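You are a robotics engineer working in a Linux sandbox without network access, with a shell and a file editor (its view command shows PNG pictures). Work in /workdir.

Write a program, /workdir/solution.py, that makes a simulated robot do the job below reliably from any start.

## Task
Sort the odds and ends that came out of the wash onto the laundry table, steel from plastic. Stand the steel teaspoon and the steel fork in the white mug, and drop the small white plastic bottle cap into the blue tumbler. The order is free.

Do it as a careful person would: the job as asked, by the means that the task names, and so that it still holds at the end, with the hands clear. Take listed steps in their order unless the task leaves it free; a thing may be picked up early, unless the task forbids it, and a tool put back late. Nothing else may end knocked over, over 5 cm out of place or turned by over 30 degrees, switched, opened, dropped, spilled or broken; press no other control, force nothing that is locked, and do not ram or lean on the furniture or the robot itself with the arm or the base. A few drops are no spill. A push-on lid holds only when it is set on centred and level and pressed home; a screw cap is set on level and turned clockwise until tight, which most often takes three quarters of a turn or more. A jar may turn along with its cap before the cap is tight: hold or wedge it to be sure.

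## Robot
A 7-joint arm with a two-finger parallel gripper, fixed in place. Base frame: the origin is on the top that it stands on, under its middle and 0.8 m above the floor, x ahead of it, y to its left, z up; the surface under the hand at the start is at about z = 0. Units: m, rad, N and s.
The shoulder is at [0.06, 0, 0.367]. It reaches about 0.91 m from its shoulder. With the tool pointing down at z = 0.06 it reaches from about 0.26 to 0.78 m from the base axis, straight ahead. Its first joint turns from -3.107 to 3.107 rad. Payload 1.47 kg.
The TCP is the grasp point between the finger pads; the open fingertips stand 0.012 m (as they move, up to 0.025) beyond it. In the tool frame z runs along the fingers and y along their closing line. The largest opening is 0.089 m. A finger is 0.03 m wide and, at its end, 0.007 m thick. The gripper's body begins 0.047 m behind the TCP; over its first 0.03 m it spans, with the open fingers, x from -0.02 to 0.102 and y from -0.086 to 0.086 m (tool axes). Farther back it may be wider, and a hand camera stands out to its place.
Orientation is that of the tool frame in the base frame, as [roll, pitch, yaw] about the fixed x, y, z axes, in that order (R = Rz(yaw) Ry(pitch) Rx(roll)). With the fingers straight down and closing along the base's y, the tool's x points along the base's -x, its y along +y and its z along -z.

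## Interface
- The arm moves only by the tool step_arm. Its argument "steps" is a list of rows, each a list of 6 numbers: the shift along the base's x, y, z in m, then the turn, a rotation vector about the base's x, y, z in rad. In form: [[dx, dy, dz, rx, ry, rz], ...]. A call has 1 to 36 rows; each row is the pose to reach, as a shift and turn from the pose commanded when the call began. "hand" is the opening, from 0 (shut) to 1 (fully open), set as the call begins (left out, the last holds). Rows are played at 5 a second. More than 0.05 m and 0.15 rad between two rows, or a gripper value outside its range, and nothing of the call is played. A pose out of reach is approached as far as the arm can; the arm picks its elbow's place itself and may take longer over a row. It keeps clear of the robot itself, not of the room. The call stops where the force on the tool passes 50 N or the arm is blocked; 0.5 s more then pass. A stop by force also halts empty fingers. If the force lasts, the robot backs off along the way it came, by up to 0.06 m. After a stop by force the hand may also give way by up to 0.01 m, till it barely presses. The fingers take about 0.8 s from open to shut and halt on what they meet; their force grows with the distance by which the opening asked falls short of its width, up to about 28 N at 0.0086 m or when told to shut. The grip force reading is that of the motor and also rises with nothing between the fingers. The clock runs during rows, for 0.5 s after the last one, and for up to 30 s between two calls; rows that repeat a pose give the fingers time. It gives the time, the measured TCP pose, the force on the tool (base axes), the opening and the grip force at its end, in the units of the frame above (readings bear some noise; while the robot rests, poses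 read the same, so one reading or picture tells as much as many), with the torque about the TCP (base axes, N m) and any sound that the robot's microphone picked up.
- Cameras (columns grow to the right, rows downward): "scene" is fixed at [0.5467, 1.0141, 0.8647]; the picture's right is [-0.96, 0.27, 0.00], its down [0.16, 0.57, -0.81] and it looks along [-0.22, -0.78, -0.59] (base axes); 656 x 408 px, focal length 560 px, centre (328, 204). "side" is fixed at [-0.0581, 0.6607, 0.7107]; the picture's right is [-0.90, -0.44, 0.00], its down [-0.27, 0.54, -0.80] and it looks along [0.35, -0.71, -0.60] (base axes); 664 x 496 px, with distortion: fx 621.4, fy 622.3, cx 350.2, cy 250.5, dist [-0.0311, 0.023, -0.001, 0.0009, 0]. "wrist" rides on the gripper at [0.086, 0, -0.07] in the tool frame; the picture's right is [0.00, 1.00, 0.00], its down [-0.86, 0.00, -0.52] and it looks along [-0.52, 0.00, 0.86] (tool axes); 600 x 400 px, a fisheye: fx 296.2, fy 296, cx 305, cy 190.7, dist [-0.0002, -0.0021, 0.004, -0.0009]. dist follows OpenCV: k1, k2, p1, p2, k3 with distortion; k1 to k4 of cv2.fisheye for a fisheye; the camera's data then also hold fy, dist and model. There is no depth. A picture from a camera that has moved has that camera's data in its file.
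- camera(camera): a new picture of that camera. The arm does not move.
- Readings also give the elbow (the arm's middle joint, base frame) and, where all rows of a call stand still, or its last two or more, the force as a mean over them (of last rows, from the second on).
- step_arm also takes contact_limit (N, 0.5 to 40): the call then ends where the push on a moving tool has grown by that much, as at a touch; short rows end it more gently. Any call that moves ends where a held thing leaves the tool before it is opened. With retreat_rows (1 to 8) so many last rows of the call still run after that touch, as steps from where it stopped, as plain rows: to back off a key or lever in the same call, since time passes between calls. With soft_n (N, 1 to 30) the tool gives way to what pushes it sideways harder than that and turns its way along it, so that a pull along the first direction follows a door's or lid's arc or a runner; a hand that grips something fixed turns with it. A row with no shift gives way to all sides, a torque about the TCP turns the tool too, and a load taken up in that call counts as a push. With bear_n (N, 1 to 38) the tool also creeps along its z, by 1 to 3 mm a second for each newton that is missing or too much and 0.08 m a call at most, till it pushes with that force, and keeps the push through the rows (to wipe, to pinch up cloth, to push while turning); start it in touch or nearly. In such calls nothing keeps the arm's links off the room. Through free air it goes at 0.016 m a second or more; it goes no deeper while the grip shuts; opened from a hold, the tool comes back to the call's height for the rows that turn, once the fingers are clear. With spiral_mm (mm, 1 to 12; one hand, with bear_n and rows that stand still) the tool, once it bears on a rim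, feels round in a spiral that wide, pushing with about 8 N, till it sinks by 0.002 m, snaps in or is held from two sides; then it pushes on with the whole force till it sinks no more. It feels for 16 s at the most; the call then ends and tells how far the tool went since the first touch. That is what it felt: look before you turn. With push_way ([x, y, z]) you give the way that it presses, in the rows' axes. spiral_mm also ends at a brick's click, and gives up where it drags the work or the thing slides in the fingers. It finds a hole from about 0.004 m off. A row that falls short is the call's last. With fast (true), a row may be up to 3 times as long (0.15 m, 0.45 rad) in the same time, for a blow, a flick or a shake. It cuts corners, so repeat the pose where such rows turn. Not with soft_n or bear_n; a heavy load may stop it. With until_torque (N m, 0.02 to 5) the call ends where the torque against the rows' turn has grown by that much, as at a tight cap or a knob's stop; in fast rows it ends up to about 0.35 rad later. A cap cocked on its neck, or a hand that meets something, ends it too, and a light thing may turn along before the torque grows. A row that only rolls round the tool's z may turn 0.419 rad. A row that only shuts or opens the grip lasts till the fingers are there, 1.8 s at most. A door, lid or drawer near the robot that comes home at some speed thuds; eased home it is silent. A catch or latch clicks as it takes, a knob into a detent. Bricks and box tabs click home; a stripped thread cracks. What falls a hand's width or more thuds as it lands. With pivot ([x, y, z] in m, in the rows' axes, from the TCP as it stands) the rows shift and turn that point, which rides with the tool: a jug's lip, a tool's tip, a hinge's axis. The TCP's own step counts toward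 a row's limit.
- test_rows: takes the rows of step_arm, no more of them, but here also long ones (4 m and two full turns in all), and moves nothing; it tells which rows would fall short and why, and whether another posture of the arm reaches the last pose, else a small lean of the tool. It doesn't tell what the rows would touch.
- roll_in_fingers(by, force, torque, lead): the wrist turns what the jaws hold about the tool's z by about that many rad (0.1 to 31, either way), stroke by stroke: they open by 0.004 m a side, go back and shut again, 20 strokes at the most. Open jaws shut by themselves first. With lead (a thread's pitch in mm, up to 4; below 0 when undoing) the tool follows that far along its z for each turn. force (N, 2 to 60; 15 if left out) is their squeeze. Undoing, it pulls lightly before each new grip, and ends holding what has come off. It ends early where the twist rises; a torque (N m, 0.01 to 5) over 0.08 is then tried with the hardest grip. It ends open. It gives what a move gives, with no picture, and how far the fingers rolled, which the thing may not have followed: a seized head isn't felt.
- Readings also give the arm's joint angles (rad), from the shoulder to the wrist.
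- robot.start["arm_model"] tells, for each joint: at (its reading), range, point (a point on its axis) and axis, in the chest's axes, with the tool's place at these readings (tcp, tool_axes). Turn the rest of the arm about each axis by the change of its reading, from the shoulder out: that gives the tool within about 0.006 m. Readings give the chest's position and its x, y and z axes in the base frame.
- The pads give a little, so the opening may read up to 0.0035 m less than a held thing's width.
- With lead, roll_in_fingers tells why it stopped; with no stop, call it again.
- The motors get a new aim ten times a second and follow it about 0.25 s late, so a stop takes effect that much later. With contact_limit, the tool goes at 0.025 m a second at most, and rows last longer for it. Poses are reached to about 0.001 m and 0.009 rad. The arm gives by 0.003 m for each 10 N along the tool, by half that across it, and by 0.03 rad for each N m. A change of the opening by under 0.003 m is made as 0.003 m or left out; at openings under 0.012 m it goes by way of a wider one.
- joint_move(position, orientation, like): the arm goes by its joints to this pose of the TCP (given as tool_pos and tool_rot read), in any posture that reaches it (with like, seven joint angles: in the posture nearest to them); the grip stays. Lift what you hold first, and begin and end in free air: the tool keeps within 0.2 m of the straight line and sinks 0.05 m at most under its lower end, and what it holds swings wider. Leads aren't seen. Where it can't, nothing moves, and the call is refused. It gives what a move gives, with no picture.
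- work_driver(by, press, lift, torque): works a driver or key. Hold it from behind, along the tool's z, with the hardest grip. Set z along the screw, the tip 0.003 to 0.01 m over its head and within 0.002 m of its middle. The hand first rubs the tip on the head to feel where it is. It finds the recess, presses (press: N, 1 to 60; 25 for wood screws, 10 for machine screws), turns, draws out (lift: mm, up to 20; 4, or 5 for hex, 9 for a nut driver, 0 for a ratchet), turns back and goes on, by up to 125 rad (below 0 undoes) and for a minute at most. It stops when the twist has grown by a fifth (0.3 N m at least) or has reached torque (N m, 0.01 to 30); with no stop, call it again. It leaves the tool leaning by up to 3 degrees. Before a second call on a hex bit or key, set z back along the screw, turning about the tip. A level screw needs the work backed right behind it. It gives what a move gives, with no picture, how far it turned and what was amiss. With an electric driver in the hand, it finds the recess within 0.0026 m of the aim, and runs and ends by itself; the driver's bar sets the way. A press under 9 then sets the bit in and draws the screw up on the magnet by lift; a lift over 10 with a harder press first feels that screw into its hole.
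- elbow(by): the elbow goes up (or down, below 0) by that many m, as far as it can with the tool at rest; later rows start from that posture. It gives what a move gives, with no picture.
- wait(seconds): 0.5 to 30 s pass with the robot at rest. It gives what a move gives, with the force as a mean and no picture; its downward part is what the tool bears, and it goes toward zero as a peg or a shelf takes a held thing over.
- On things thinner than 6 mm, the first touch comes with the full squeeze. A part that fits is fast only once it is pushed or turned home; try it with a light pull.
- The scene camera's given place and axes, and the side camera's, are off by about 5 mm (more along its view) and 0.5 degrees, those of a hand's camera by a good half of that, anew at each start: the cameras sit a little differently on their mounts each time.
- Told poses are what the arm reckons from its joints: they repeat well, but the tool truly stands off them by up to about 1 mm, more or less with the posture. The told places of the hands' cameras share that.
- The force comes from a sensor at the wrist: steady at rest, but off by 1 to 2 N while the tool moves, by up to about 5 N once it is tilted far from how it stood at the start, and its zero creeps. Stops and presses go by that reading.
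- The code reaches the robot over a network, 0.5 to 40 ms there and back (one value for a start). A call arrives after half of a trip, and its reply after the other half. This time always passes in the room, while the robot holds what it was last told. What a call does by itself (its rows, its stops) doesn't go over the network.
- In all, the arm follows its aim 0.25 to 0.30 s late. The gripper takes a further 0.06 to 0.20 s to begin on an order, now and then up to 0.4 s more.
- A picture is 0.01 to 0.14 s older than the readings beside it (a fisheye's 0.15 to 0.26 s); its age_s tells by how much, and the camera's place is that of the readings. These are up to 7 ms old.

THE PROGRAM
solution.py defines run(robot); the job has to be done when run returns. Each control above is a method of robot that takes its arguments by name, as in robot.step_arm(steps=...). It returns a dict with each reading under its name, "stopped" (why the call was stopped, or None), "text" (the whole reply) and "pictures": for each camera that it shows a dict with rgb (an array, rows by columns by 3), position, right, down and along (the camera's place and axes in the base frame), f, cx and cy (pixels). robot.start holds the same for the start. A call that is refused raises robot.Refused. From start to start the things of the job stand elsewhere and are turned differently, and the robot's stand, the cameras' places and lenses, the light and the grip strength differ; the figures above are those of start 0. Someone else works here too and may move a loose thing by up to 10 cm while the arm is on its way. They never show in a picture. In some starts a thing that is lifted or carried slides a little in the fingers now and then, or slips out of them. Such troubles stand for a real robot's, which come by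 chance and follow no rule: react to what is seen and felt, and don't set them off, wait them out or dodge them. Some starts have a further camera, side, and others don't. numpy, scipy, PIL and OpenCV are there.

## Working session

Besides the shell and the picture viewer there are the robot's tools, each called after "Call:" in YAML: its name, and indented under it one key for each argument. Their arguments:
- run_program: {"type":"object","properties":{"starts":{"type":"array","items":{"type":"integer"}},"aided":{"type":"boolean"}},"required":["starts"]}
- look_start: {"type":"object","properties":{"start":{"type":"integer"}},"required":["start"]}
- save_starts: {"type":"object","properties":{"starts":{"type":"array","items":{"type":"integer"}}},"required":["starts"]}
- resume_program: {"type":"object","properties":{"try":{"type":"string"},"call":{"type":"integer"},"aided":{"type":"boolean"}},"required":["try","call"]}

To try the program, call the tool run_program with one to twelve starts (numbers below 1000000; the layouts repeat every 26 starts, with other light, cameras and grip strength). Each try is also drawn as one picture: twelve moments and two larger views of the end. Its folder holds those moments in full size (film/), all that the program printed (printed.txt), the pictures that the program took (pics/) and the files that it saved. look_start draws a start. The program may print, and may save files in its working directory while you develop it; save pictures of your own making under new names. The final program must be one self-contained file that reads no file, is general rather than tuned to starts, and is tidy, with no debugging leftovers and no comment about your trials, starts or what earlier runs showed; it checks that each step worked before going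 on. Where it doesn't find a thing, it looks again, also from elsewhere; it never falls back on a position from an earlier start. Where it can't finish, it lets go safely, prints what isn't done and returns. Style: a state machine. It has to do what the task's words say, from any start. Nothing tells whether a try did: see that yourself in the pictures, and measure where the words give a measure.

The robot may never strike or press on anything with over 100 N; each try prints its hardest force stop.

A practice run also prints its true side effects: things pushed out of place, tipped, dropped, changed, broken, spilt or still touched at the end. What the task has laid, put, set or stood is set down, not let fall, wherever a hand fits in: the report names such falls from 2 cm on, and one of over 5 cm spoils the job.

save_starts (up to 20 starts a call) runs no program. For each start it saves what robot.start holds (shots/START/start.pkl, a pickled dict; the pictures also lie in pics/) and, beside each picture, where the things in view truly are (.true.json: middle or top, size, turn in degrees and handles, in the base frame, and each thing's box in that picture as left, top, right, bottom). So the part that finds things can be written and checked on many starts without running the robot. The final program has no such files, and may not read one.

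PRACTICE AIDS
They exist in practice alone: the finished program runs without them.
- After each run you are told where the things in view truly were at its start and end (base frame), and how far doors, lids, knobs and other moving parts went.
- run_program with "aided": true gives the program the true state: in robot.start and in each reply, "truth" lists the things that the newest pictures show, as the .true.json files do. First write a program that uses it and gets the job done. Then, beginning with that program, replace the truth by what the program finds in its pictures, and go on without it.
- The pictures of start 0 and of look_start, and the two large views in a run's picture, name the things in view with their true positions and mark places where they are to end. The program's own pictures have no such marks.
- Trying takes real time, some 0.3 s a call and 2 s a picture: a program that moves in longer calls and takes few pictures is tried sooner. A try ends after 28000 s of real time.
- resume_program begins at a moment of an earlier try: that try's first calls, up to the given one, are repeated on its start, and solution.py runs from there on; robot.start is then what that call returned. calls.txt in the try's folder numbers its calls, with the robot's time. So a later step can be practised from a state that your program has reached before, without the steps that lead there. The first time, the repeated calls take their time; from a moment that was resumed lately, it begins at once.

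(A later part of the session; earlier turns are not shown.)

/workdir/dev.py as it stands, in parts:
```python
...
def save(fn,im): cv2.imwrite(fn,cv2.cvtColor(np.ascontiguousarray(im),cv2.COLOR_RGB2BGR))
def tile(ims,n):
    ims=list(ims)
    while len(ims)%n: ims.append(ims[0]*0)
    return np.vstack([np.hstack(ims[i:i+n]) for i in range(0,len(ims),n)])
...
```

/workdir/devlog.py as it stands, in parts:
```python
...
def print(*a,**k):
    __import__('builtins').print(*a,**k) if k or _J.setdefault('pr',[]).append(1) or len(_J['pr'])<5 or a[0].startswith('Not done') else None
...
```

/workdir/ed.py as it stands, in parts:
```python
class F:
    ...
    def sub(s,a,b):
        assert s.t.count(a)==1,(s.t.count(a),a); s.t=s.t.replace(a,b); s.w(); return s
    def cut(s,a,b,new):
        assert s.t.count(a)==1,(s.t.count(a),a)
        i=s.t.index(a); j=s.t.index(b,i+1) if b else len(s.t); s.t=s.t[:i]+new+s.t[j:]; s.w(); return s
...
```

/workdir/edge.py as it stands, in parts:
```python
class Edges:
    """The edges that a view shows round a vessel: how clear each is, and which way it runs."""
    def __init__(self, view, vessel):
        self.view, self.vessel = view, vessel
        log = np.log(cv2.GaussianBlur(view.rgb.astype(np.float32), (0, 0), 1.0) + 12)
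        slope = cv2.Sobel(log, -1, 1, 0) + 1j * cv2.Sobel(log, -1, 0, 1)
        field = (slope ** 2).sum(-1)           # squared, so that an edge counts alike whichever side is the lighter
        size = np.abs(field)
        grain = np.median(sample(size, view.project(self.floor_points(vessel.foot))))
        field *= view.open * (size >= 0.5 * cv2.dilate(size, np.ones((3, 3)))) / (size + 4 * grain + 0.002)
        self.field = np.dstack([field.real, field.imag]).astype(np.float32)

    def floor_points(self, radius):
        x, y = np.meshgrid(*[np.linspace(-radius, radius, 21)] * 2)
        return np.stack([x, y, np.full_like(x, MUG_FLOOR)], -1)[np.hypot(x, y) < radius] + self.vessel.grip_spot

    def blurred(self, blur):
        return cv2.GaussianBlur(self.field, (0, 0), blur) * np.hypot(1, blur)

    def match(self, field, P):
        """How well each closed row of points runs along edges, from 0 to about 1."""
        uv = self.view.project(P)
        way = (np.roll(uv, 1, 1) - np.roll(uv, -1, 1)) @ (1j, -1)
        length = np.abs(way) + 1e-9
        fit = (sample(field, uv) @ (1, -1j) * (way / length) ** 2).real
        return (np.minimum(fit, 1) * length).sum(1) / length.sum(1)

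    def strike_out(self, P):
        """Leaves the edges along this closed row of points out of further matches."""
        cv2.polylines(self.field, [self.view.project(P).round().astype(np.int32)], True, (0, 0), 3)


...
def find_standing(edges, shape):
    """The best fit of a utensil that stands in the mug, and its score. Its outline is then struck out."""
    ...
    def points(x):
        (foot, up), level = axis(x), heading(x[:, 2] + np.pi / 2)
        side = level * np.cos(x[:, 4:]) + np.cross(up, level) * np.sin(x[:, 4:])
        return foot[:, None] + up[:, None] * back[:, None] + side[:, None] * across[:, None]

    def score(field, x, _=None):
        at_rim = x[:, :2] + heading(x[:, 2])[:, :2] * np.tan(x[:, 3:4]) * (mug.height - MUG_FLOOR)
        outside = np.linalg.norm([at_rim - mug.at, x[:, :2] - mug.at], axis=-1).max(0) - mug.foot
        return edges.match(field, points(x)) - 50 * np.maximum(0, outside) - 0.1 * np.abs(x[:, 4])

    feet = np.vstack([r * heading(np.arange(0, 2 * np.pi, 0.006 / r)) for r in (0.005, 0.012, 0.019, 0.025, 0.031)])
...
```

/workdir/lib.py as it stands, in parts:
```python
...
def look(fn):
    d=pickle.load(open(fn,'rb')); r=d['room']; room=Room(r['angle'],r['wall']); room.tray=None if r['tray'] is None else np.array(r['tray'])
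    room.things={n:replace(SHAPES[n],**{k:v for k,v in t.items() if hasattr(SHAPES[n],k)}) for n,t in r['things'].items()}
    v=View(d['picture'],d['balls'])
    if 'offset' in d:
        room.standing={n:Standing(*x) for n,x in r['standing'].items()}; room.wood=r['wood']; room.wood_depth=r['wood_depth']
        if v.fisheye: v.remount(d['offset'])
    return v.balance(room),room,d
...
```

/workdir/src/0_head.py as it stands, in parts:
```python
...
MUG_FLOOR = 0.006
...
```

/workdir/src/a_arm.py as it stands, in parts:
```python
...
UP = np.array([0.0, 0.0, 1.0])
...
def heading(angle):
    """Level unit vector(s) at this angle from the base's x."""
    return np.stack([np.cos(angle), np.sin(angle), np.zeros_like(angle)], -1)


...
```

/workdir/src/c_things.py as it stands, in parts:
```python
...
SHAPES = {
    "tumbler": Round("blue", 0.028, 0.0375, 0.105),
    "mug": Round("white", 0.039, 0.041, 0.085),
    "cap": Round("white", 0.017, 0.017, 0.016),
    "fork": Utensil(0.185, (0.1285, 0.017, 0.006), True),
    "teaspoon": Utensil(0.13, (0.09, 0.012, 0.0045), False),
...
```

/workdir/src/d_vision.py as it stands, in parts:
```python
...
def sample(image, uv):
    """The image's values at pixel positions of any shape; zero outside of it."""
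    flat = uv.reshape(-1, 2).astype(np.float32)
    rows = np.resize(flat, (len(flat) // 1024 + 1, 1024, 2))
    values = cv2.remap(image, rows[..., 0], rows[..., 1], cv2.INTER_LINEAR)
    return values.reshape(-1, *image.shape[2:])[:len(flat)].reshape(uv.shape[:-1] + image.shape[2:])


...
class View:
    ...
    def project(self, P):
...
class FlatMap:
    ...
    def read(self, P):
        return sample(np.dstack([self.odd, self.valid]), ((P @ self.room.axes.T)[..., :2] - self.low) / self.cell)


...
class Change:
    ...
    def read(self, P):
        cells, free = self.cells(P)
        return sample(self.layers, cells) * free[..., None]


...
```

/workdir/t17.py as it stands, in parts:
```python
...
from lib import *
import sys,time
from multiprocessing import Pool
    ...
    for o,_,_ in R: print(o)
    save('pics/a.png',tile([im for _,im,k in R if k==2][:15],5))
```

```bash
cd /workdir && cat src/dd_eyes.py src/e_plans.py && cat lib.py
```

```text
# ---------------------------------------------------------------- keeping track

@dataclass(frozen=True, eq=False)
class Sighting:
    """A line of sight of the hand's camera, in its own axes, to a point of known height."""
    position: np.ndarray
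    axes: np.ndarray
    ray: np.ndarray
    height: float
    error: float


def meeting_point(sightings, offset):
    """Where the sightings agree if the camera sits off its mount by offset, and how far each misses that."""
    position, axes, ray, height, error = (np.array(x) for x in zip(*(vars(s).values() for s in sightings)))
    origin = position + offset[:3] @ axes
    way = np.einsum("ni,nij->nj", ray + np.cross(offset[3:], ray), axes)
    P = (origin + way * ((height - origin[:, 2]) / way[:, 2])[:, None])[:, :2]
    middle = np.average(P, 0, error ** -2)
    return middle, (P - middle) / error[:, None]


class Eyes:
    """Keeps what is known of the room up to date, and learns on the way how the hand's camera sits on its mount."""

    def __init__(self, room):
        self.room = room
        self.views = []           # the newest ones from the hand
        self.tracks = {}          # the sightings of one thing at one place, under the first of them
        self.offset = np.zeros(6)

    def prepare(self, view):
        if view.fisheye:
            view.remount(self.offset)
        return view.balance(self.room)

    def observe(self, view, ignore=()):
        """Takes in a view. Gives the names of the things that it shows."""
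        things, seen, others = self.room.things, set(), self.room.in_mug
        for name in (name for name in SHAPES if name not in ignore):
            old, new = things.get(name), None
            if view.fisheye or not (old and old.sightings):
                new = self.find_again(view, name, others) if old else find(view, self.room, name, others)
            if new:
                seen.add(name)
                things[name] = merged(old, self.sighted(view, new) if view.fisheye else new)
            if name in things:
                others.append(new or old)
        if view.fisheye:
            self.views = self.views[-11:] + [view]
            self.calibrate()
        self.room.add_wood(lambda P: sample(view.maps["wood"] * view.open, view.project(P)) > 0.9)
        return seen

    def find_again(self, view, name, others):
        """Looks for a thing where it was, then elsewhere. Forgets it if its place is plainly empty."""
        old = self.room.things[name]
        new = find(view, self.room, name, others, old.at, 0.015 + 2 * old.error)
        if not new and view.error_at(old.middle) < 0.006 and view.share_seen(old, others) > 0.85:
            new = find(view, self.room, name, others)
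            if not new and (isinstance(old, Utensil) or self.lacks_colour(view, old)):
                del self.room.things[name]
        elif new and old.sightings and view.share_seen(new, others) < 0.8:
            return None
        return new

    @staticmethod
    def lacks_colour(view, thing):
        share, seen = view.share_of(thing.colour, (thing.points() + thing.middle) / 2)
        return seen > 0.8 and share < 0.3

    def still_there(self, view, name):
        """False if the view shows that this vessel has been moved; its place is then brought up to date."""
        old = self.room.things[name]
        new = find(view, self.room, name, self.room.in_mug)
        if new and view.share_seen(new) > 0.7 and np.linalg.norm(new.middle - old.middle) > 0.012 + 2 * new.error:
            self.room.things[name] = new
            return False
        if not new and self.lacks_colour(view, old):
            del self.room.things[name]
            return False
        return True

    @staticmethod
    def sighted(view, thing):
        error = thing.error * (0.5 if thing.is_vessel else 0.25)
        ray = (thing.landmark - view.position) @ view.axes.T
        return replace(thing, sightings=(Sighting(*view.told, ray, thing.landmark[2], error),))

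    def calibrate(self):
        """Finds the offset at which all sightings agree best, and sets the room right by it."""
        room, tracked = self.room, {name: thing for name, thing in self.room.things.items() if thing.sightings}
        self.tracks.update({thing.sightings[0]: thing.sightings for thing in tracked.values()})

        def misses(offset):
            return np.concatenate([offset / MOUNT_SPREAD] + [meeting_point(track, offset)[1].ravel()
                                                             for track in self.tracks.values()])

        self.offset = least_squares(misses, self.offset, x_scale=MOUNT_SPREAD, loss="soft_l1").x
        for view in self.views:
            view.remount(self.offset)
        for name, thing in tracked.items():
            room.things[name] = replace(thing, at=tuple(meeting_point(thing.sightings[-6:], self.offset)[0]))
        angle, distance, votes = find_wall(self.views, (room.angle, room.wall))
        if votes > 60:
            room.set_wall(angle, distance)
        if room.tray is not None:
            room.tray = fit_tray(self.views, room)
# ---------------------------------------------------------------- ways to look, take and put
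# A line is a row of tool poses that leads from free air to the work.

WRIST_CAMERA = np.array([0.086, 0.0, -0.07])     # its place in the tool's frame
WRIST_AIM = np.array([-0.37, 0.0, 0.93])         # a line of sight that passes well clear of the fingers
ACROSS = np.array([0.0, 1.0, 0.0])               # the jaws' closing line in the tool's frame
FINGER_HALF_WIDTH = 0.015
HOVER = 0.015                                    # the last stretch of a line is upright and this long


@dataclass
class Hold:
    """A thing in the hand: how it lies once the jaws have shut on it, the line that leads there, and its width."""
    thing: object
    line: list
    width: float

    def in_tool(self, points):
        return apply(np.linalg.inv(self.line[-1]), points)

    @property
    def spine(self):
        """The thing's upper and lower end, as it is to stand, in the tool's frame; the jaws have centred it."""
        if isinstance(self.thing, Utensil):
            ends = self.thing.spot([0, self.thing.length])
        else:
            ends = np.array(self.thing.axis_ends(np.array(self.thing.at), self.thing.lying)[::-1])
        return self.in_tool(ends) * (1, 0, 1)

    @property
    def balls(self):
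        top, bottom = self.spine
        if isinstance(self.thing, Utensil):
            line = np.linspace(top, bottom + 0.004 * unit(top - bottom), 12)
            head = np.vstack([line[-3:] + y * ACROSS for y in (-0.008, 0.008)])
            return np.c_[np.vstack([line, head]), np.full(18, 0.004)]
        rings = self.in_tool(self.thing.points())
        rings[:, 1] -= rings[:, 1].mean()
        return np.c_[rings[::2], np.full(len(rings) // 2, 0.001)]

    @property
    def sag(self):
        """How far the lower end swings, in the tool's frame, if the thing gives a little in the fingers."""
        return -0.09 * np.linalg.norm(np.subtract(*self.spine)) * self.line[-1][2, :3]

    @property
    def sagging_balls(self):
        top, bottom = self.spine
        return np.vstack([self.balls, np.c_[np.linspace(top, bottom + 1.6 * self.sag, 6), np.full(6, 0.006)]])

    @property
    def cover(self):
        """Balls that hide all of it from a camera."""
        return np.c_[np.linspace(*self.spine, 12), np.full(12, self.width / 2 + 0.004)]

    @property
    def shank(self):
        """Points on the part of a utensil that enters the mug: as it was taken, and as it may have sagged."""
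        top, bottom = self.spine
        share = np.linspace(0, 0.1, 15)[:, None] / self.thing.length
        half = np.where(share < 0.3, 0.012, 0.004)
        points = np.array([bottom + (top - bottom) * share + side * half * ACROSS for side in (-1, -0.5, 0, 0.5, 1)])
        return np.array([points, points + self.sag * (1 - share)]).reshape(2, -1, 3)

    def pose_for(self, bottom_at, way, lean=0.0):
        """The tool's pose that has the thing's lower end at this place and leans it along way, off the wrist."""
        top, bottom = self.spine
        up, ahead = unit(top - bottom), heading(way)
        side = np.cross(UP, ahead) * np.sign(np.cross(up, UP)[1])
        R = tool_axes(UP * np.cos(lean) + ahead * np.sin(lean), side) @ tool_axes(up, ACROSS).T
        return pose(bottom_at - R @ bottom, R)

    def shifted(self, by):
        return Hold(replace(self.thing, at=tuple(self.thing.at + by[:2])), [shifted(T, by) for T in self.line], self.width)

    def set_down_at(self, T):
        """The thing as it lies, or stands, when the tool lets go of it at this pose."""
        top, bottom = apply(T, self.spine)
        moved = replace(self.thing, at=tuple((top + bottom)[:2] / 2), error=0.01, sightings=())
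        if isinstance(moved, Utensil):
            return replace(moved, yaw=np.arctan2(*(bottom - top)[1::-1]))
        return replace(moved, lying=None)


def approach(T, opening, way=UP, load=None):
    """The line that comes down along way from the travel height to the pose T."""
    rise = max(0.02, TRAVEL_HEIGHT + 0.004 - HOVER - lowest(T, opening, load))
    return [shifted(T, HOVER * UP + way / way[2] * rise * share) for share in (1, 0.7, 0.4, 0.2, 0)] + [T]


def pinch_pose(point, way, pitch, flip, opening):
    """The fingertips round this point on the table, pointing along way by pitch. flip: the camera is behind."""
    ahead = heading(way)
    R = tool_axes(ahead * np.sin(pitch) - UP * np.cos(pitch), heading(way + np.pi / 2) * (1 if flip else -1))
    corner = -FINGER_HALF_WIDTH * np.sign(R[2, 0]) if abs(pitch) > 0.05 else 0.0
    return pose(np.array([point[0], point[1], 0.0]) - R @ (corner, 0, finger_reach(opening)), R)


def holds_at(T, thing, width, opening, cost, room, name):
    """The holds, with their costs, that come to the pose T by a way along which the thing can also be lifted."""
    ways = [UP] if T[2, 2] < -0.98 else [UP, -T[:3, 2]]
    if stand_gap(thing.points() + 0.08 * UP).min() < 0.012:
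        ways.append(UP + unit(T[:3, 3] * (1, 1, 0)))
    for extra, way in enumerate(ways):
        line = approach(T, opening, way)
        swept = thing.points() + np.array([p[:3, 3] - T[:3, 3] for p in line])[:, None]
        gaps = room.gap(swept, (name,)).min(1)
        if gaps.min() >= min(gaps[-1], 0.006) - 0.001:
            yield Hold(thing, line, width), cost + 0.1 * extra


def utensil_holds(room, name, spots, skews, pitches):
    """Pinches across a utensil. With a skew the jaws turn it on the table as they shut."""
    utensil = room.things[name]
    before = room.gap(utensil.points(), (name,)).min()
    for from_end, skew in product(spots, np.radians(skews)):
        turned = utensil.turned(skew, from_end)
        halfway = utensil.turned(skew / 2, from_end)
        if room.gap(np.vstack([turned.points(), halfway.points()]), (name,)).min() < min(before, 0.004):
            continue
        for degrees, flip in product(pitches, (False, True)):
            T = pinch_pose(utensil.spot(from_end), turned.yaw, np.radians(degrees), flip, PINCH_OPENING)
            if degrees == 0:
                T = shifted(T, 0.006 * heading(turned.yaw))
            cost = 12 * abs(from_end - spots[0]) + 2.5 * abs(skew) + np.interp(degrees, (-50, 0, 50), (2.5, 0, 1.2))
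            yield from holds_at(T, turned, utensil.handle[1], PINCH_OPENING, cost, room, name)


def handle_holds(room, name):
    """Holds near the handle's end, from which the utensil can be stood in the mug."""
    spots = np.r_[0.012, np.arange(0.006, room.things[name].length - 0.095, 0.011)]
    return utensil_holds(room, name, spots, (0,), (-10, 0, 10, 20, 30, 40))


def shifting_holds(room, name):
    """Holds anywhere on the handle, good for laying the utensil where there is more room."""
    spots = np.arange(room.things[name].handle[0] - 0.02, 0.005, -0.016)
    return utensil_holds(room, name, spots, (0, 15, -15, 30, -30, 45, -45), (-45, -30, -15, 0, 15, 30, 45))


def cap_holds(room, name):
    cap = room.things[name]
    ways = np.radians(np.arange(0, 360, 15)) if cap.lying is None else cap.lying + np.radians([0, 180, 10, -10, 170, 190])
    for way, degrees in product(ways, (0, 12, 24, 36, 48, 60, -12, -24, -36)):
        pitch = np.radians(degrees)
        T = pinch_pose(cap.at, way, pitch, False, 2 * cap.rim)
        T = shifted(T, 0.003 * UP + heading(way) * np.clip(-0.04 * pitch, -0.009, 0.009))
        yield from holds_at(T, cap, 2 * cap.rim, CAP_OPENING, 0.012 * abs(degrees), room, name)


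def lying_holds(room, name):
    """Holds across a lying tumbler, near its mouth, with the fingers pointing toward its foot."""
    tumbler = room.things[name]
    foot, mouth = tumbler.axis_ends(np.array(tumbler.at), tumbler.lying)
    for degrees, flip, from_mouth in product((0, 15, 30, 45), (False, True), (0.032, 0.045)):
        R = pinch_pose((0, 0), tumbler.lying + np.pi, np.radians(degrees), flip, MAX_OPENING)[:3, :3]
        T = pose(mouth + unit(foot - mouth) * from_mouth - R @ (0, 0, 0.005), R)
        if np.linalg.norm(T[:3, 3] - 0.047 * R[:, 2] - (mouth + tumbler.rim * UP)) > 0.012:
            width = 2 * np.interp(from_mouth - FINGER_HALF_WIDTH, (0, tumbler.height), (tumbler.rim, tumbler.foot))
            yield from holds_at(T, tumbler, width, MAX_OPENING, 0.015 * (45 - degrees), room, name)


def into_mug(hold, room):
    """Lines, with their costs, that lower the held utensil into the mug, leaning as it will rest there.

    They keep off the mug's side and off what stands in it, and leave the handles apart. The tip enters on the wrist's
    side, since a utensil that gives in the fingers swings away from there."""
    mug, load, shank = room.things["mug"], hold.balls, hold.shank
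    floor, depth = np.r_[mug.at, MUG_FLOOR], mug.height - MUG_FLOOR
    ring = heading(np.arange(12) * np.pi / 6)
    spots = np.vstack([np.zeros(3), 0.011 * ring[::2], 0.021 * ring])
    shares = np.linspace(0, 1, 9)
    harm = np.interp(shares * depth, (0.01, 0.035), (0.1, 1))      # a touch close over the floor does little
    for way, degrees in product(np.radians(np.arange(0, 360, 15)), (28, 20, 10)):
        lean, ahead = np.radians(degrees), heading(way)
        T = hold.pose_for(floor, way, lean)
        ways_up = depth * (UP + np.outer((0, 0.5), ahead) * np.tan(lean))
        steps = spots[:, None, None] + ways_up[:, None] * shares[:, None]
        P = apply(T, shank) + steps[:, :, :, None, None]
        gaps = [post_gap(P, mug.at, mug.rim, mug.height, mug.rim - 0.004)]
        gaps += [other.gap(P) for other in room.in_mug]
        risks = [np.interp(gap.min(-1), (-0.002, 0.003, 0.01), (3, 1, 0)) * harm[:, None] for gap in gaps]
        costs = sum(risk.max(2) @ (1, 0.3) for risk in risks)
        costs += 15 * np.linalg.norm(steps[:, :, -1] * (1, 1, 0) + 0.021 * ahead, axis=-1)
        costs += sum(0.6 * (unit((other.top - other.foot)[:2]) @ ahead[:2] > 0.93) for other in room.in_mug)
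        spot, up = np.unravel_index(costs.argmin(), costs.shape)
        T, up = shifted(T, spots[spot]), ways_up[up]
        above = approach(shifted(T, up), hold.width, UP, load)[0]
        yield [above] + [shifted(T, up * share) for share in (1, 0.6, 0.2, 0)], costs.min() + 0.015 * (28 - degrees)


def over_tumbler(hold, room):
    """Lines that bring the held cap down to the tumbler's mouth."""
    tumbler, middle, load = room.things["tumbler"], hold.spine.mean(0), hold.balls
    for way, degrees in product(np.radians(np.arange(0, 360, 20)), (0, 15, 30, 45, -15)):
        R = pinch_pose((0, 0), way, np.radians(degrees), False, hold.width)[:3, :3]
        T = pose(np.r_[tumbler.at, 0] - R @ middle, R)
        T = shifted(T, UP * (tumbler.height + 0.005 - lowest(T, CAP_OPENING, load)))
        yield approach(T, hold.width, UP, load)[::5], 0.012 * abs(degrees)


def upright_on_table(hold, room):
    """Lines that set the held tumbler on its foot, close to where its lower half lay."""
    load, tumbler = hold.balls, hold.thing
    middle = np.r_[tumbler.at - heading(tumbler.lying)[:2] * tumbler.height / 4, 0]
    ring = heading(tumbler.lying + np.arange(6) * np.pi / 3)
    for shift in np.vstack([np.zeros(3), 0.01 * ring, 0.03 * ring]):
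        if room.on_table(middle + shift, tumbler.rim):
            for way in np.radians(np.arange(0, 360, 20)):
                yield approach(hold.pose_for(middle + shift, way), hold.width, UP, load), 70 * np.linalg.norm(shift)


def onto_free_place(hold, room):
    """Lines that lay the held thing on bare table, where the hand has room to take it again."""
    old, load, places = hold.thing, hold.balls, []
    for at, angle in product(search_places(room, old.at, 0.3, 0.03), np.radians(np.arange(-90, 91, 30))):
        new = old.moved(np.r_[at, 0.002], angle)
        points = new.points()
        if room.wood_gap(points).min() > 0.025 and room.gap(np.vstack([points, points + 0.08 * UP])).min() > 0.02:
            space = room.gap(new.grip_spot + np.outer((0.08, 0.12, 0.33), UP)).min()
            cost = (30 * max(0, 0.13 - space) + 20 * max(0, 0.26 - np.linalg.norm(at - (0.06, 0)))
                    + 3 * np.linalg.norm(new.middle - old.middle) + 0.2 * abs(angle))
            places.append((cost, new, turn(UP, angle)))
    for cost, new, R in sorted(places, key=lambda place: place[0])[:300]:
        yield approach(pose(new.middle - R @ old.middle, R) @ hold.line[-1], hold.width, UP, load), cost


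def viewpoints(room, points, distance, slants, load=None, skip=(), unlike=None):
    """Tool poses, as lines of one, from which the hand's camera has these points in plain sight.

    unlike: a view whose way up they should not share."""
    target = points.mean(0)
    for slant, way in product(np.radians(slants), np.radians(np.arange(0, 360, 30))):
        sight = -UP * np.cos(slant) - heading(way) * np.sin(slant)
        eye = target - distance * sight
        rays = points + (eye - points) * np.linspace(0.12, 0.9, 14)[:, None, None]
        hidden = (room.gap(rays, ("in mug", *skip)).min(0) < 0.004).mean()
        if (slant == 0 and way != 0) or hidden > 0.5:
            continue
        for roll, aside in product(np.radians(np.arange(0, 360, 30)), (0,) if load is None else (-0.4, 0.4)):
            aim = unit(WRIST_AIM + aside * ACROSS)
            R = (tool_axes(sight, unit(np.cross(sight, heading(roll))))
                 @ tool_axes(aim, unit(np.cross(aim, (1, 0, 0)))).T)
            T = pose(eye - R @ WRIST_CAMERA, R)
            if lowest(T, PINCH_OPENING, load) > TRAVEL_HEIGHT:
                yield [T], (1.5 * slant + 0.4 * (1 + R[2, 2]) + 4 * hidden
                            + 10 * max(0, 0.2 - np.linalg.norm(T[:2, 3] - (0.06, 0)))
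                            + (0 if unlike is None else 1 + R[:, 1] @ unlike.axes[0]))
import glob as _g
for _f in sorted(_g.glob('/workdir/src/*.py')): exec(compile(open(_f).read(),_f,'exec'))
from dev import load,starts,save,tile,pic
np.set_printoptions(precision=3,suppress=True,linewidth=200)
NAMES={'tumbler':'plastic tumbler','mug':'enamel mug','cap':'bottle cap','fork':'fork','teaspoon':'teaspoon'}
def rballs(arm,q,op):
    F=arm.frames(q); hb=hand_balls(op)
    return np.vstack([np.c_[arm.link_balls(F)[0],LINK_BALLS[:,4]],np.c_[apply(F[0,6]@arm.tool,hb[:,:3]),hb[:,3]]])
def layout(l):
    T={}
    for s in starts():
        if s%26==l: T.update(load(s)[1])
    out={}
    for n,t in NAMES.items():
        if t in T:
            c=T[t]['centre']; yaw=np.radians(T[t]['yaw'])
            if n=='mug': c=np.array(c)-0.0147*heading(yaw); out[n]=replace(SHAPES[n],at=tuple(c[:2]),ears=(yaw-0.26,yaw,yaw+0.26))
            elif n in('fork','teaspoon'): out[n]=replace(SHAPES[n],at=tuple(c[:2]),yaw=yaw)
            else: out[n]=replace(SHAPES[n],at=tuple(c[:2]),lying=(np.radians(94) if c[2]<0.05 and n=='tumbler' else None))
    if 'mug' not in out and 'mug' in T:
        yaw=np.radians(T['mug']['yaw']); out['mug']=replace(SHAPES['mug'],at=tuple(T['mug']['top'][:2]),ears=(yaw-0.26,yaw,yaw+0.26))
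    return out
import pickle
def look(fn):
    d=pickle.load(open(fn,'rb')); r=d['room']; room=Room(r['angle'],r['wall']); room.tray=None if r['tray'] is None else np.array(r['tray'])
    room.things={n:replace(SHAPES[n],**{k:v for k,v in t.items() if hasattr(SHAPES[n],k)}) for n,t in r['things'].items()}
    v=View(d['picture'],d['balls'])
    if 'offset' in d:
        room.standing={n:Standing(*x) for n,x in r['standing'].items()}; room.wood=r['wood']; room.wood_depth=r['wood_depth']
        if v.fisheye: v.remount(d['offset'])
    return v.balance(room),room,d
def looks(run): return sorted(_g.glob(f'/workdir/runs/{run}*/look_*.pkl'))
```

```bash
cd /workdir && cp edge.py old/edge1.py && python - <<'E'
from ed import F
f=F('edge.py')
f.sub('''        self.field = np.dstack([field.real, field.imag]).astype(np.float32)
''','''        self.field = np.dstack([field.real, field.imag]).astype(np.float32)
''')
f.sub('''        outside = np.linalg.norm([at_rim - mug.at, x[:, :2] - mug.at], axis=-1).max(0) - mug.foot
        return edges.match(field, points(x)) - 50 * np.maximum(0, outside) - 0.1 * np.abs(x[:, 4])
''','''        rest, foot = np.linalg.norm([at_rim - mug.at, x[:, :2] - mug.at], axis=-1)
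        return (edges.match(field, points(x)) - 50 * np.maximum(0, np.maximum(rest, foot) - mug.foot + 0.002)
                - 8 * np.maximum(0, 0.028 - rest) - 1.5 * np.maximum(0, 0.42 - x[:, 3]) - 0.1 * np.abs(x[:, 4]))
''')
E
cat ed.py; OMP_NUM_THREADS=1 python t17.py 025_start1{4,5,6,7,8,9} 021_start1 018_start{0,1} 019_start{2,3,4,5,6,7} 020_start{8,9,10,11,12,13,31}
```

```text
class F:
    def __init__(s,p): s.p='/workdir/src/'+p; s.t=open(s.p).read()
    def sub(s,a,b):
        assert s.t.count(a)==1,(s.t.count(a),a); s.t=s.t.replace(a,b); s.w(); return s
    def cut(s,a,b,new):
        assert s.t.count(a)==1,(s.t.count(a),a)
        i=s.t.index(a); j=s.t.index(b,i+1) if b else len(s.t); s.t=s.t[:i]+new+s.t[j:]; s.w(); return s
    def w(s): open(s.p,'w').write(s.t)
025_14/043     | f 0.25 (no) | t 0.83 (no)
025_14/082 f   | f 0.60 1/39 d=23 | t 0.79 (no)
025_14/121 f+t | f 0.35 33/36 d=4 | t 0.79 6/31 d=29
025_15/153     | f 0.30 (no) | t 0.92 (no)
025_15/210 f   | f 0.35 34/39 d=7 | t 0.83 (no)
025_15/432 f+t | f 0.23 3/37 d=20 | t 0.67 6/32 d=29
025_16/048     | f 0.19 (no) | t 0.86 (no)
025_16/080 f   | f 0.47 36/39 d=4 | t 0.72 (no)
025_16/119 f+t | f 0.35 36/38 d=2 | t 0.69 5/30 d=31
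025_17/050     | f 0.69 (no) | t 0.81 (no)
025_17/109 f   | f 0.67 3/33 d=58 | t 0.63 (no)
025_17/188 f+t | f 0.70 9/34 d=53 | t 0.60 8/32 d=41
025_18/046     | f 0.80 (no) | t 0.90 (no)
025_18/152 f   | f 0.73 3/39 d=55 | t 0.70 (no)
025_18/192 f+t | f 0.66 3/36 d=57 | t 0.69 2/33 d=43
025_19/053     | f 0.21 (no) | t 0.83 (no)
025_19/109 f   | f 0.36 38/39 d=2 | t 0.69 (no)
025_19/133 f+t | f 0.29 36/39 d=4 | t 0.79 5/37 d=44
021_1/068 t   | f 0.81 (no) | t 0.90 3/37 d=37
021_1/134 f+t | f 0.74 3/13 d=68 | t 0.63 2/37 d=34
018_0/132 t   | f 0.31 (no) | t 0.77 5/28 d=28
018_0/192 f+t | f 0.33 35/38 d=4 | t 0.65 5/36 d=30
018_1/078 t   | f 0.83 (no) | t 0.94 3/36 d=48
018_1/129 f+t | f 0.73 15/23 d=61 | t 0.59 11/38 d=48
019_2/085 t   | f 0.71 (no) | t 0.80 5/35 d=28
019_2/124 f+t | f 0.60 5/38 d=32 | t 0.72 7/36 d=31
019_3/113 t   | f 0.79 (no) | t 0.89 4/34 d=51
019_3/157 f+t | f 0.71 4/39 d=60 | t 0.72 9/31 d=37
019_4/084 t   | f 0.77 (no) | t 0.86 2/34 d=51
019_4/154 f+t | f 0.32 38/38 d=1 | t 0.68 5/31 d=34
019_5/071     | f 0.17 (no) | t 0.76 (no)
019_5/112 t   | f 0.52 (no) | t 0.77 6/36 d=23
019_5/249 f+t | f 0.35 2/39 d=21 | t 0.68 6/29 d=20
019_6/142 t   | f 0.46 (no) | t 0.74 5/39 d=39
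019_6/183 f+t | f 0.32 38/38 d=1 | t 0.68 6/32 d=31
019_7/113 t   | f 0.59 (no) | t 0.76 7/35 d=41
019_7/184 f+t | f 0.39 1/37 d=21 | t 0.61 6/35 d=26
020_8/081 t   | f 0.21 (no) | t 0.71 7/24 d=28
020_8/119 f+t | f 0.22 27/0 d=60 | t 0.55 6/24 d=35
020_9/079 t   | f 0.40 (no) | t 0.79 6/39 d=33
020_9/120 f+t | f 0.31 22/27 d=4 | t 0.67 5/39 d=40
020_10/180 f   | f 0.34 35/39 d=6 | t 0.72 (no)
020_10/218 f+t | f 0.38 2/37 d=19 | t 0.84 5/35 d=37
020_11/113 t   | f 0.49 (no) | t 0.69 5/34 d=34
020_11/151 f+t | f 0.42 0/37 d=21 | t 0.62 5/36 d=26
020_12/115 t   | f 0.17 (no) | t 0.78 7/34 d=41
020_12/228 f+t | f 0.38 38/36 d=1 | t 0.75 6/0 d=56
020_13/101 t   | f 0.48 (no) | t 0.78 5/33 d=18
020_13/140 f+t | f 0.36 37/37 d=2 | t 0.69 6/36 d=25
020_31/101 t   | f 0.39 (no) | t 0.68 7/33 d=41
020_31/141 f+t | f 0.42 2/38 d=40 | t 0.72 6/35 d=27Traceback (most recent call last):
  File "<stdin>", line 2, in <module>
  File "/workdir/ed.py", line 2, in __init__
    def __init__(s,p): s.p='/workdir/src/'+p; s.t=open(s.p).read()
                                                  ~~~~^^^^^
FileNotFoundError: [Errno 2] No such file or directory: '/workdir/src/edge.py'
```

View /workdir/pics/a.png

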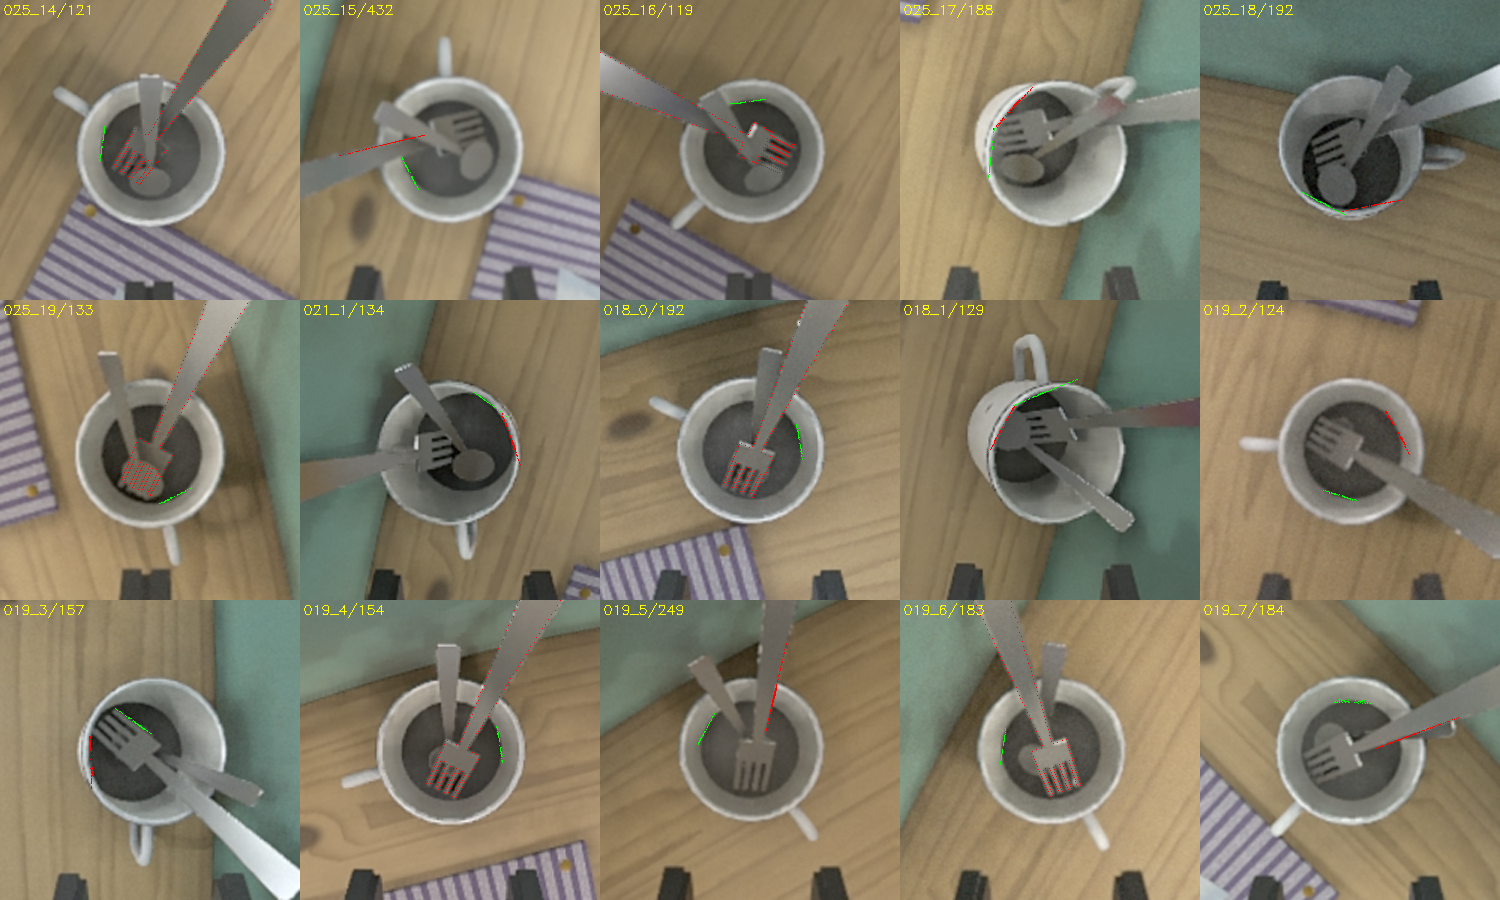

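```bash
cd /workdir && python - <<'E'
from ed import F
f=F('../edge.py')
f.sub('''        outside = np.linalg.norm([at_rim - mug.at, x[:, :2] - mug.at], axis=-1).max(0) - mug.foot
        return edges.match(field, points(x)) - 50 * np.maximum(0, outside) - 0.1 * np.abs(x[:, 4])
''','''        rest, foot = np.linalg.norm([at_rim - mug.at, x[:, :2] - mug.at], axis=-1)
        return (edges.match(field, points(x), 1.3 * shape.length) - 50 * np.maximum(0, np.maximum(rest, foot) - mug.foot + 0.002)
                - 8 * np.maximum(0, 0.028 - rest) - 1.0 * np.maximum(0, 0.42 - x[:, 3]) - 0.1 * np.abs(x[:, 4]))
''')
f.sub('def match(self, field, P):','def match(self, field, P, least):')
f.sub('''.sum(1) / length.sum(1)''','''.sum(1) / np.maximum(length.sum(1), 2 * least * self.scale)''')
f.sub('''        self.view, self.vessel = view, vessel
''','''        self.view, self.vessel = view, vessel
        self.scale = view.focal[0] / np.linalg.norm(vessel.landmark - view.position)
''')
E
cat > t17s.sh <<'E'
OMP_NUM_THREADS=1 python t17.py 025_start1{4,5,6,7,8,9} 021_start1 018_start{0,1} 019_start{2,3,4,5,6,7} 020_start{8,9,10,11,12,13,31} > t17.txt
python - <<'P'
import re
neg={'f':[],'t':[]}; pos={'f':[],'t':[]}
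for l in open('/workdir/t17.txt'):
    head,*parts=l.strip().split('|')
    for p in parts:
        w=p.split(); sc=float(w[1])
        if w[2]=='(no)': neg[w[0]].append(sc)
        else:
            d=int(w[3][2:]); pos[w[0]].append(sc if d<10 else -1)
            if d>=10: print('BAD',head,p)
for k in 'ft': print(k,'neg',sorted(neg[k])[::-1][:12],'\n  pos',sorted(x for x in pos[k] if x>0))
P
E
time bash t17s.sh
```

```text
BAD 018_0/192 f+t   t 0.14 27/36 d=11
BAD 019_2/124 f+t   t 0.10 35/36 d=33
BAD 019_3/157 f+t   t 0.12 41/31 d=11
BAD 020_8/119 f+t   f 0.22 26/0 d=59 
BAD 020_12/228 f+t   t 0.12 25/0 d=60
BAD 020_13/140 f+t   t 0.11 31/36 d=27
f neg [0.39, 0.3, 0.25, 0.24, 0.22, 0.22, 0.2, 0.2, 0.19, 0.18, 0.17, 0.17] 
  pos [0.12, 0.19, 0.21, 0.22, 0.24, 0.25, 0.27, 0.29, 0.29, 0.3, 0.3, 0.3, 0.32, 0.32, 0.32, 0.32, 0.33, 0.34, 0.35, 0.35, 0.36, 0.36, 0.37, 0.38, 0.44, 0.47, 0.47, 0.49]
t neg [0.26, 0.24, 0.22, 0.22, 0.19, 0.17, 0.16, 0.13, 0.11, 0.11, 0.1, 0.09] 
  pos [0.13, 0.13, 0.16, 0.18, 0.19, 0.21, 0.22, 0.23, 0.24, 0.26, 0.27, 0.28, 0.28, 0.28, 0.29, 0.32, 0.32, 0.36, 0.38, 0.4, 0.43, 0.44, 0.45, 0.48, 0.49, 0.49, 0.5, 0.51, 0.53, 0.55, 0.55, 0.56]
real	0m30.522s
user	0m49.901s
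sys	0m6.151s
```

View /workdir/pics/a.png

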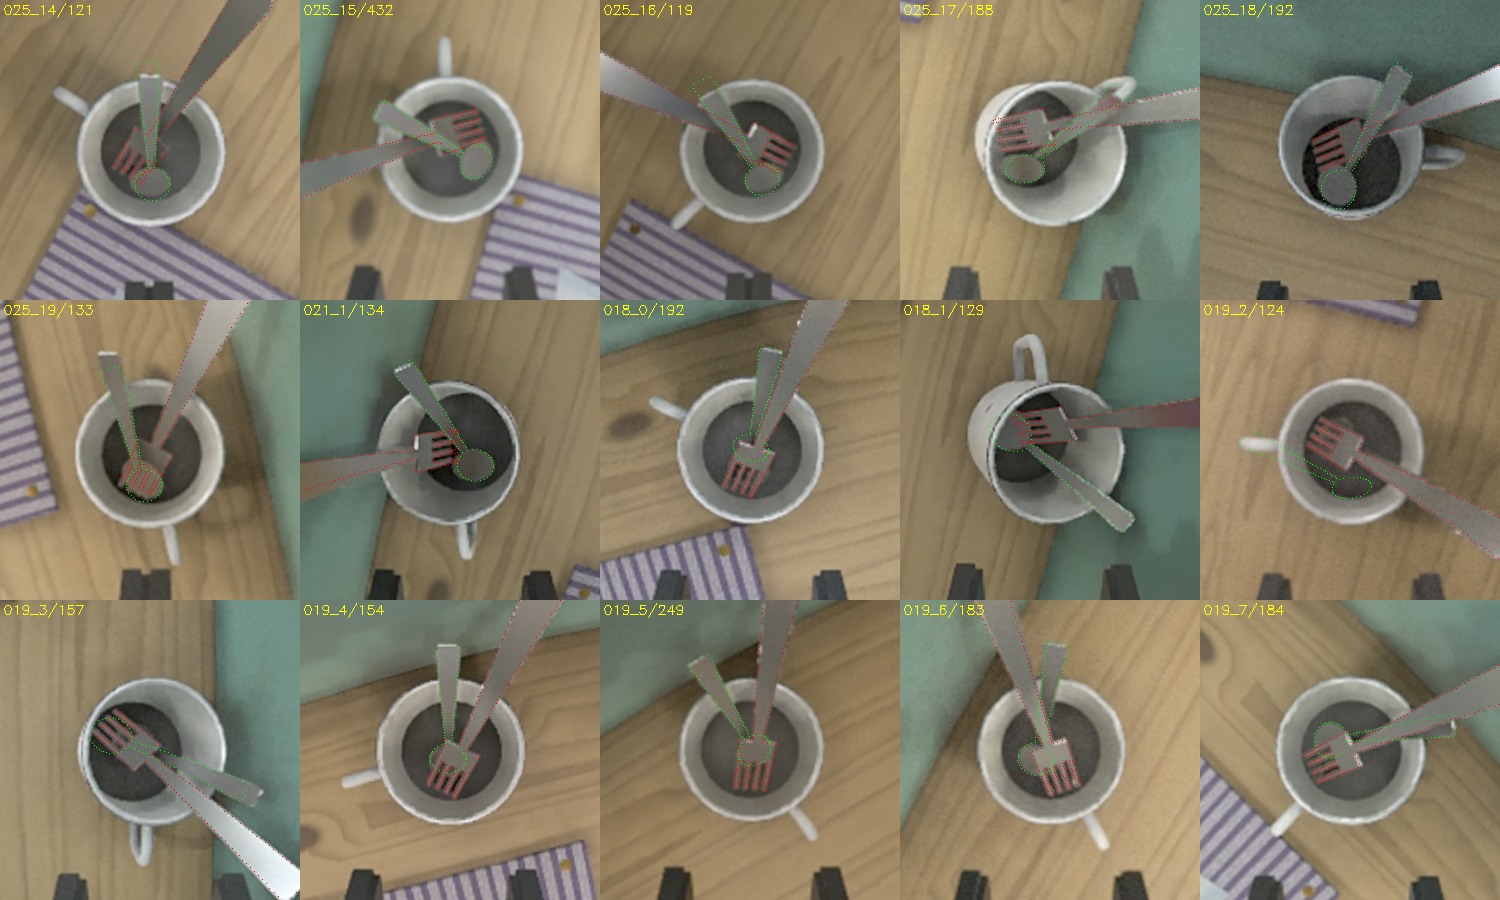

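```bash
cd /workdir && grep -E "no\)" t17.txt | awk '{print}' | cut -c1-70 | head -40; sed -i 's/if k==2\]\[:15\],5))/if k==int(os.environ.get("K",2))][:15],5))/; s/^import sys,time/import sys,time,os/' t17.py; K=0 bash t17s.sh >/dev/null; cp pics/a.png pics/b.png
```

```text
025_14/043     | f 0.22 (no) | t 0.26 (no)
025_14/082 f   | f 0.47 37/39 d=3 | t 0.11 (no)
025_15/153     | f 0.30 (no) | t 0.24 (no)
025_15/210 f   | f 0.33 35/39 d=5 | t 0.11 (no)
025_16/048     | f 0.12 (no) | t 0.17 (no)
025_16/080 f   | f 0.47 36/39 d=4 | t 0.09 (no)
025_17/050     | f 0.16 (no) | t 0.22 (no)
025_17/109 f   | f 0.29 31/33 d=2 | t 0.13 (no)
025_18/046     | f 0.39 (no) | t 0.22 (no)
025_18/152 f   | f 0.49 38/39 d=2 | t 0.10 (no)
025_19/053     | f 0.20 (no) | t 0.16 (no)
025_19/109 f   | f 0.36 38/39 d=2 | t 0.07 (no)
021_1/068 t   | f 0.14 (no) | t 0.45 39/37 d=2
018_0/132 t   | f 0.22 (no) | t 0.55 30/28 d=1
018_1/078 t   | f 0.12 (no) | t 0.40 39/36 d=3
019_2/085 t   | f 0.15 (no) | t 0.48 38/35 d=2
019_3/113 t   | f 0.14 (no) | t 0.44 37/34 d=1
019_4/084 t   | f 0.24 (no) | t 0.32 36/34 d=1
019_5/071     | f 0.17 (no) | t 0.19 (no)
019_5/112 t   | f 0.17 (no) | t 0.51 38/36 d=1
019_6/142 t   | f 0.18 (no) | t 0.56 40/39 d=1
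019_7/113 t   | f 0.16 (no) | t 0.55 38/35 d=2
020_8/081 t   | f 0.20 (no) | t 0.53 26/24 d=1
020_9/079 t   | f 0.13 (no) | t 0.49 42/39 d=2
020_10/180 f   | f 0.34 37/39 d=3 | t 0.09 (no)
020_11/113 t   | f 0.16 (no) | t 0.50 35/34 d=1
020_12/115 t   | f 0.14 (no) | t 0.49 35/34 d=1
020_13/101 t   | f 0.25 (no) | t 0.38 35/33 d=2
020_31/101 t   | f 0.19 (no) | t 0.36 35/33 d=1
```

View /workdir/pics/b.png

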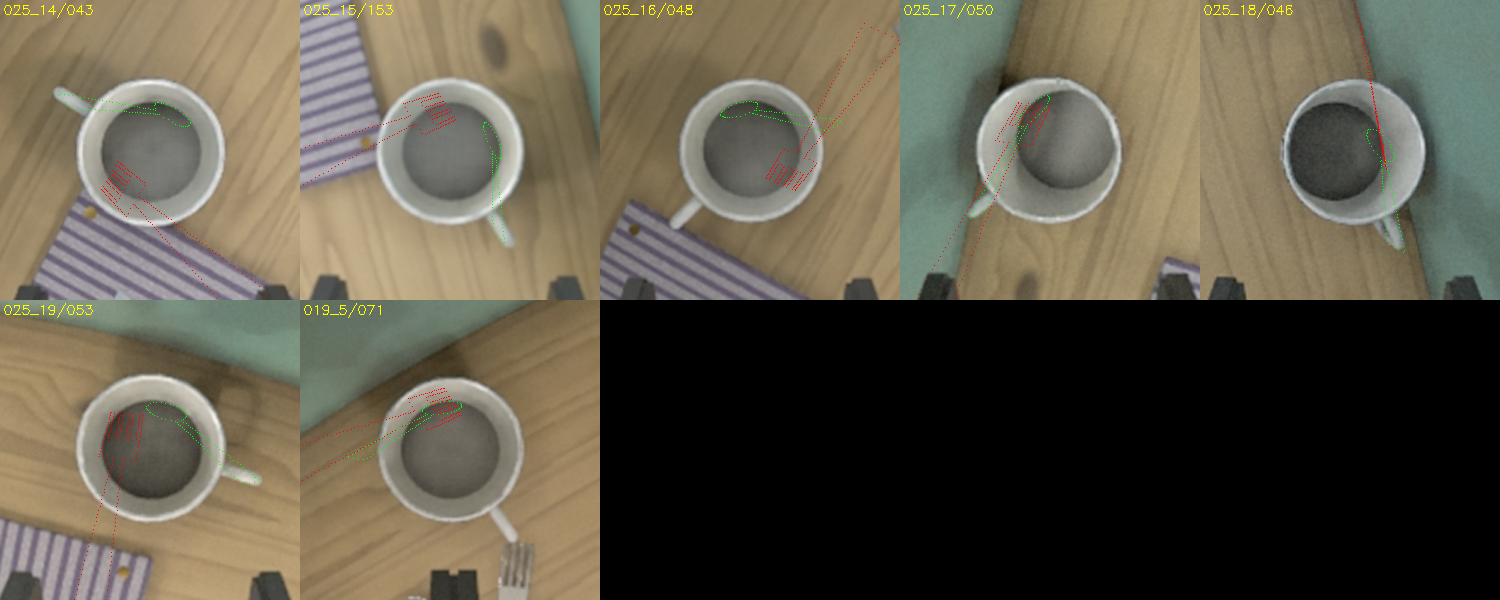

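```bash
cd /workdir && python - <<'E'
from ed import F
f=F('../edge.py')
f.cut('''        self.field = np.dstack(''','''    def floor_points''','''        self.field = np.dstack([field.real, field.imag]).astype(np.float32)
        ring = heading(np.arange(48) * np.pi / 24)
        for radius, z in ((vessel.rim, vessel.height), (vessel.rim - 0.004, vessel.height), (vessel.foot - 0.0035, MUG_FLOOR)):
            self.strike_out(vessel.grip_spot + z * UP + radius * ring)
        mouth = view.project(vessel.grip_spot + vessel.height * UP + vessel.rim * ring)
        self.mouth = cv2.fillConvexPoly(np.zeros_like(view.open), mouth.round().astype(np.int32), 1)

''')
f.cut('''        return (np.minimum(fit, 1)''','''    def strike_out''','''        means = [(np.minimum(fit, 1) * w).sum(1) / np.maximum(w.sum(1), share * least * self.scale)
                 for w, share in ((length, 2), (length * sample(self.mouth, uv), 1.3))]
        return np.sqrt(np.prod(np.maximum(means, 0), 0))

''')
E
cat > t18.py <<'E'
from lib import *
exec(open('edge.py').read())
ims=[]
for r in ['025_start14/look_121','025_start15/look_432','025_start17/look_188','025_start19/look_133','025_start15/look_153']:
    v,room,d=look(f'runs/{r}.pkl'); ves=room.things['mug']; ed=Edges(v,ves); c=v.project(ves.landmark).round().astype(int)
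    for k in range(2):
        m=np.linalg.norm(ed.blurred(1.0),axis=-1); im=np.dstack([np.clip(m*255,0,255).astype(np.uint8)]*3)
        ims.append(cv2.resize(cv2.copyMakeBorder(im,100,100,100,100,0)[c[1]+25:c[1]+175,c[0]+25:c[0]+175],(300,300),interpolation=cv2.INTER_NEAREST))
        find_standing(ed,SHAPES['fork'])
save('pics/b.png',tile(ims[::2]+ims[1::2],5))
E
python t18.py; bash t17s.sh
```

```text
BAD 021_1/134 f+t   f 0.14 35/13 d=60 
BAD 018_0/192 f+t   t 0.07 24/36 d=14
BAD 019_2/124 f+t   t 0.07 26/36 d=39
BAD 020_8/119 f+t   f 0.17 24/0 d=58 
BAD 020_12/228 f+t   t 0.12 24/0 d=60
BAD 020_13/140 f+t   t 0.12 27/36 d=24
f neg [0.18, 0.18, 0.17, 0.16, 0.16, 0.16, 0.16, 0.15, 0.15, 0.14, 0.14, 0.14] 
  pos [0.18, 0.19, 0.2, 0.21, 0.22, 0.22, 0.24, 0.26, 0.28, 0.28, 0.29, 0.29, 0.3, 0.31, 0.32, 0.32, 0.32, 0.33, 0.33, 0.34, 0.34, 0.34, 0.37, 0.38, 0.4, 0.41, 0.41]
t neg [0.19, 0.15, 0.15, 0.13, 0.12, 0.12, 0.09, 0.07, 0.07, 0.06, 0.05, 0.04] 
  pos [0.06, 0.12, 0.12, 0.14, 0.15, 0.17, 0.17, 0.19, 0.21, 0.21, 0.22, 0.22, 0.22, 0.23, 0.24, 0.25, 0.26, 0.29, 0.3, 0.31, 0.35, 0.38, 0.39, 0.4, 0.43, 0.45, 0.46, 0.46, 0.47, 0.47, 0.49, 0.51, 0.53]
```

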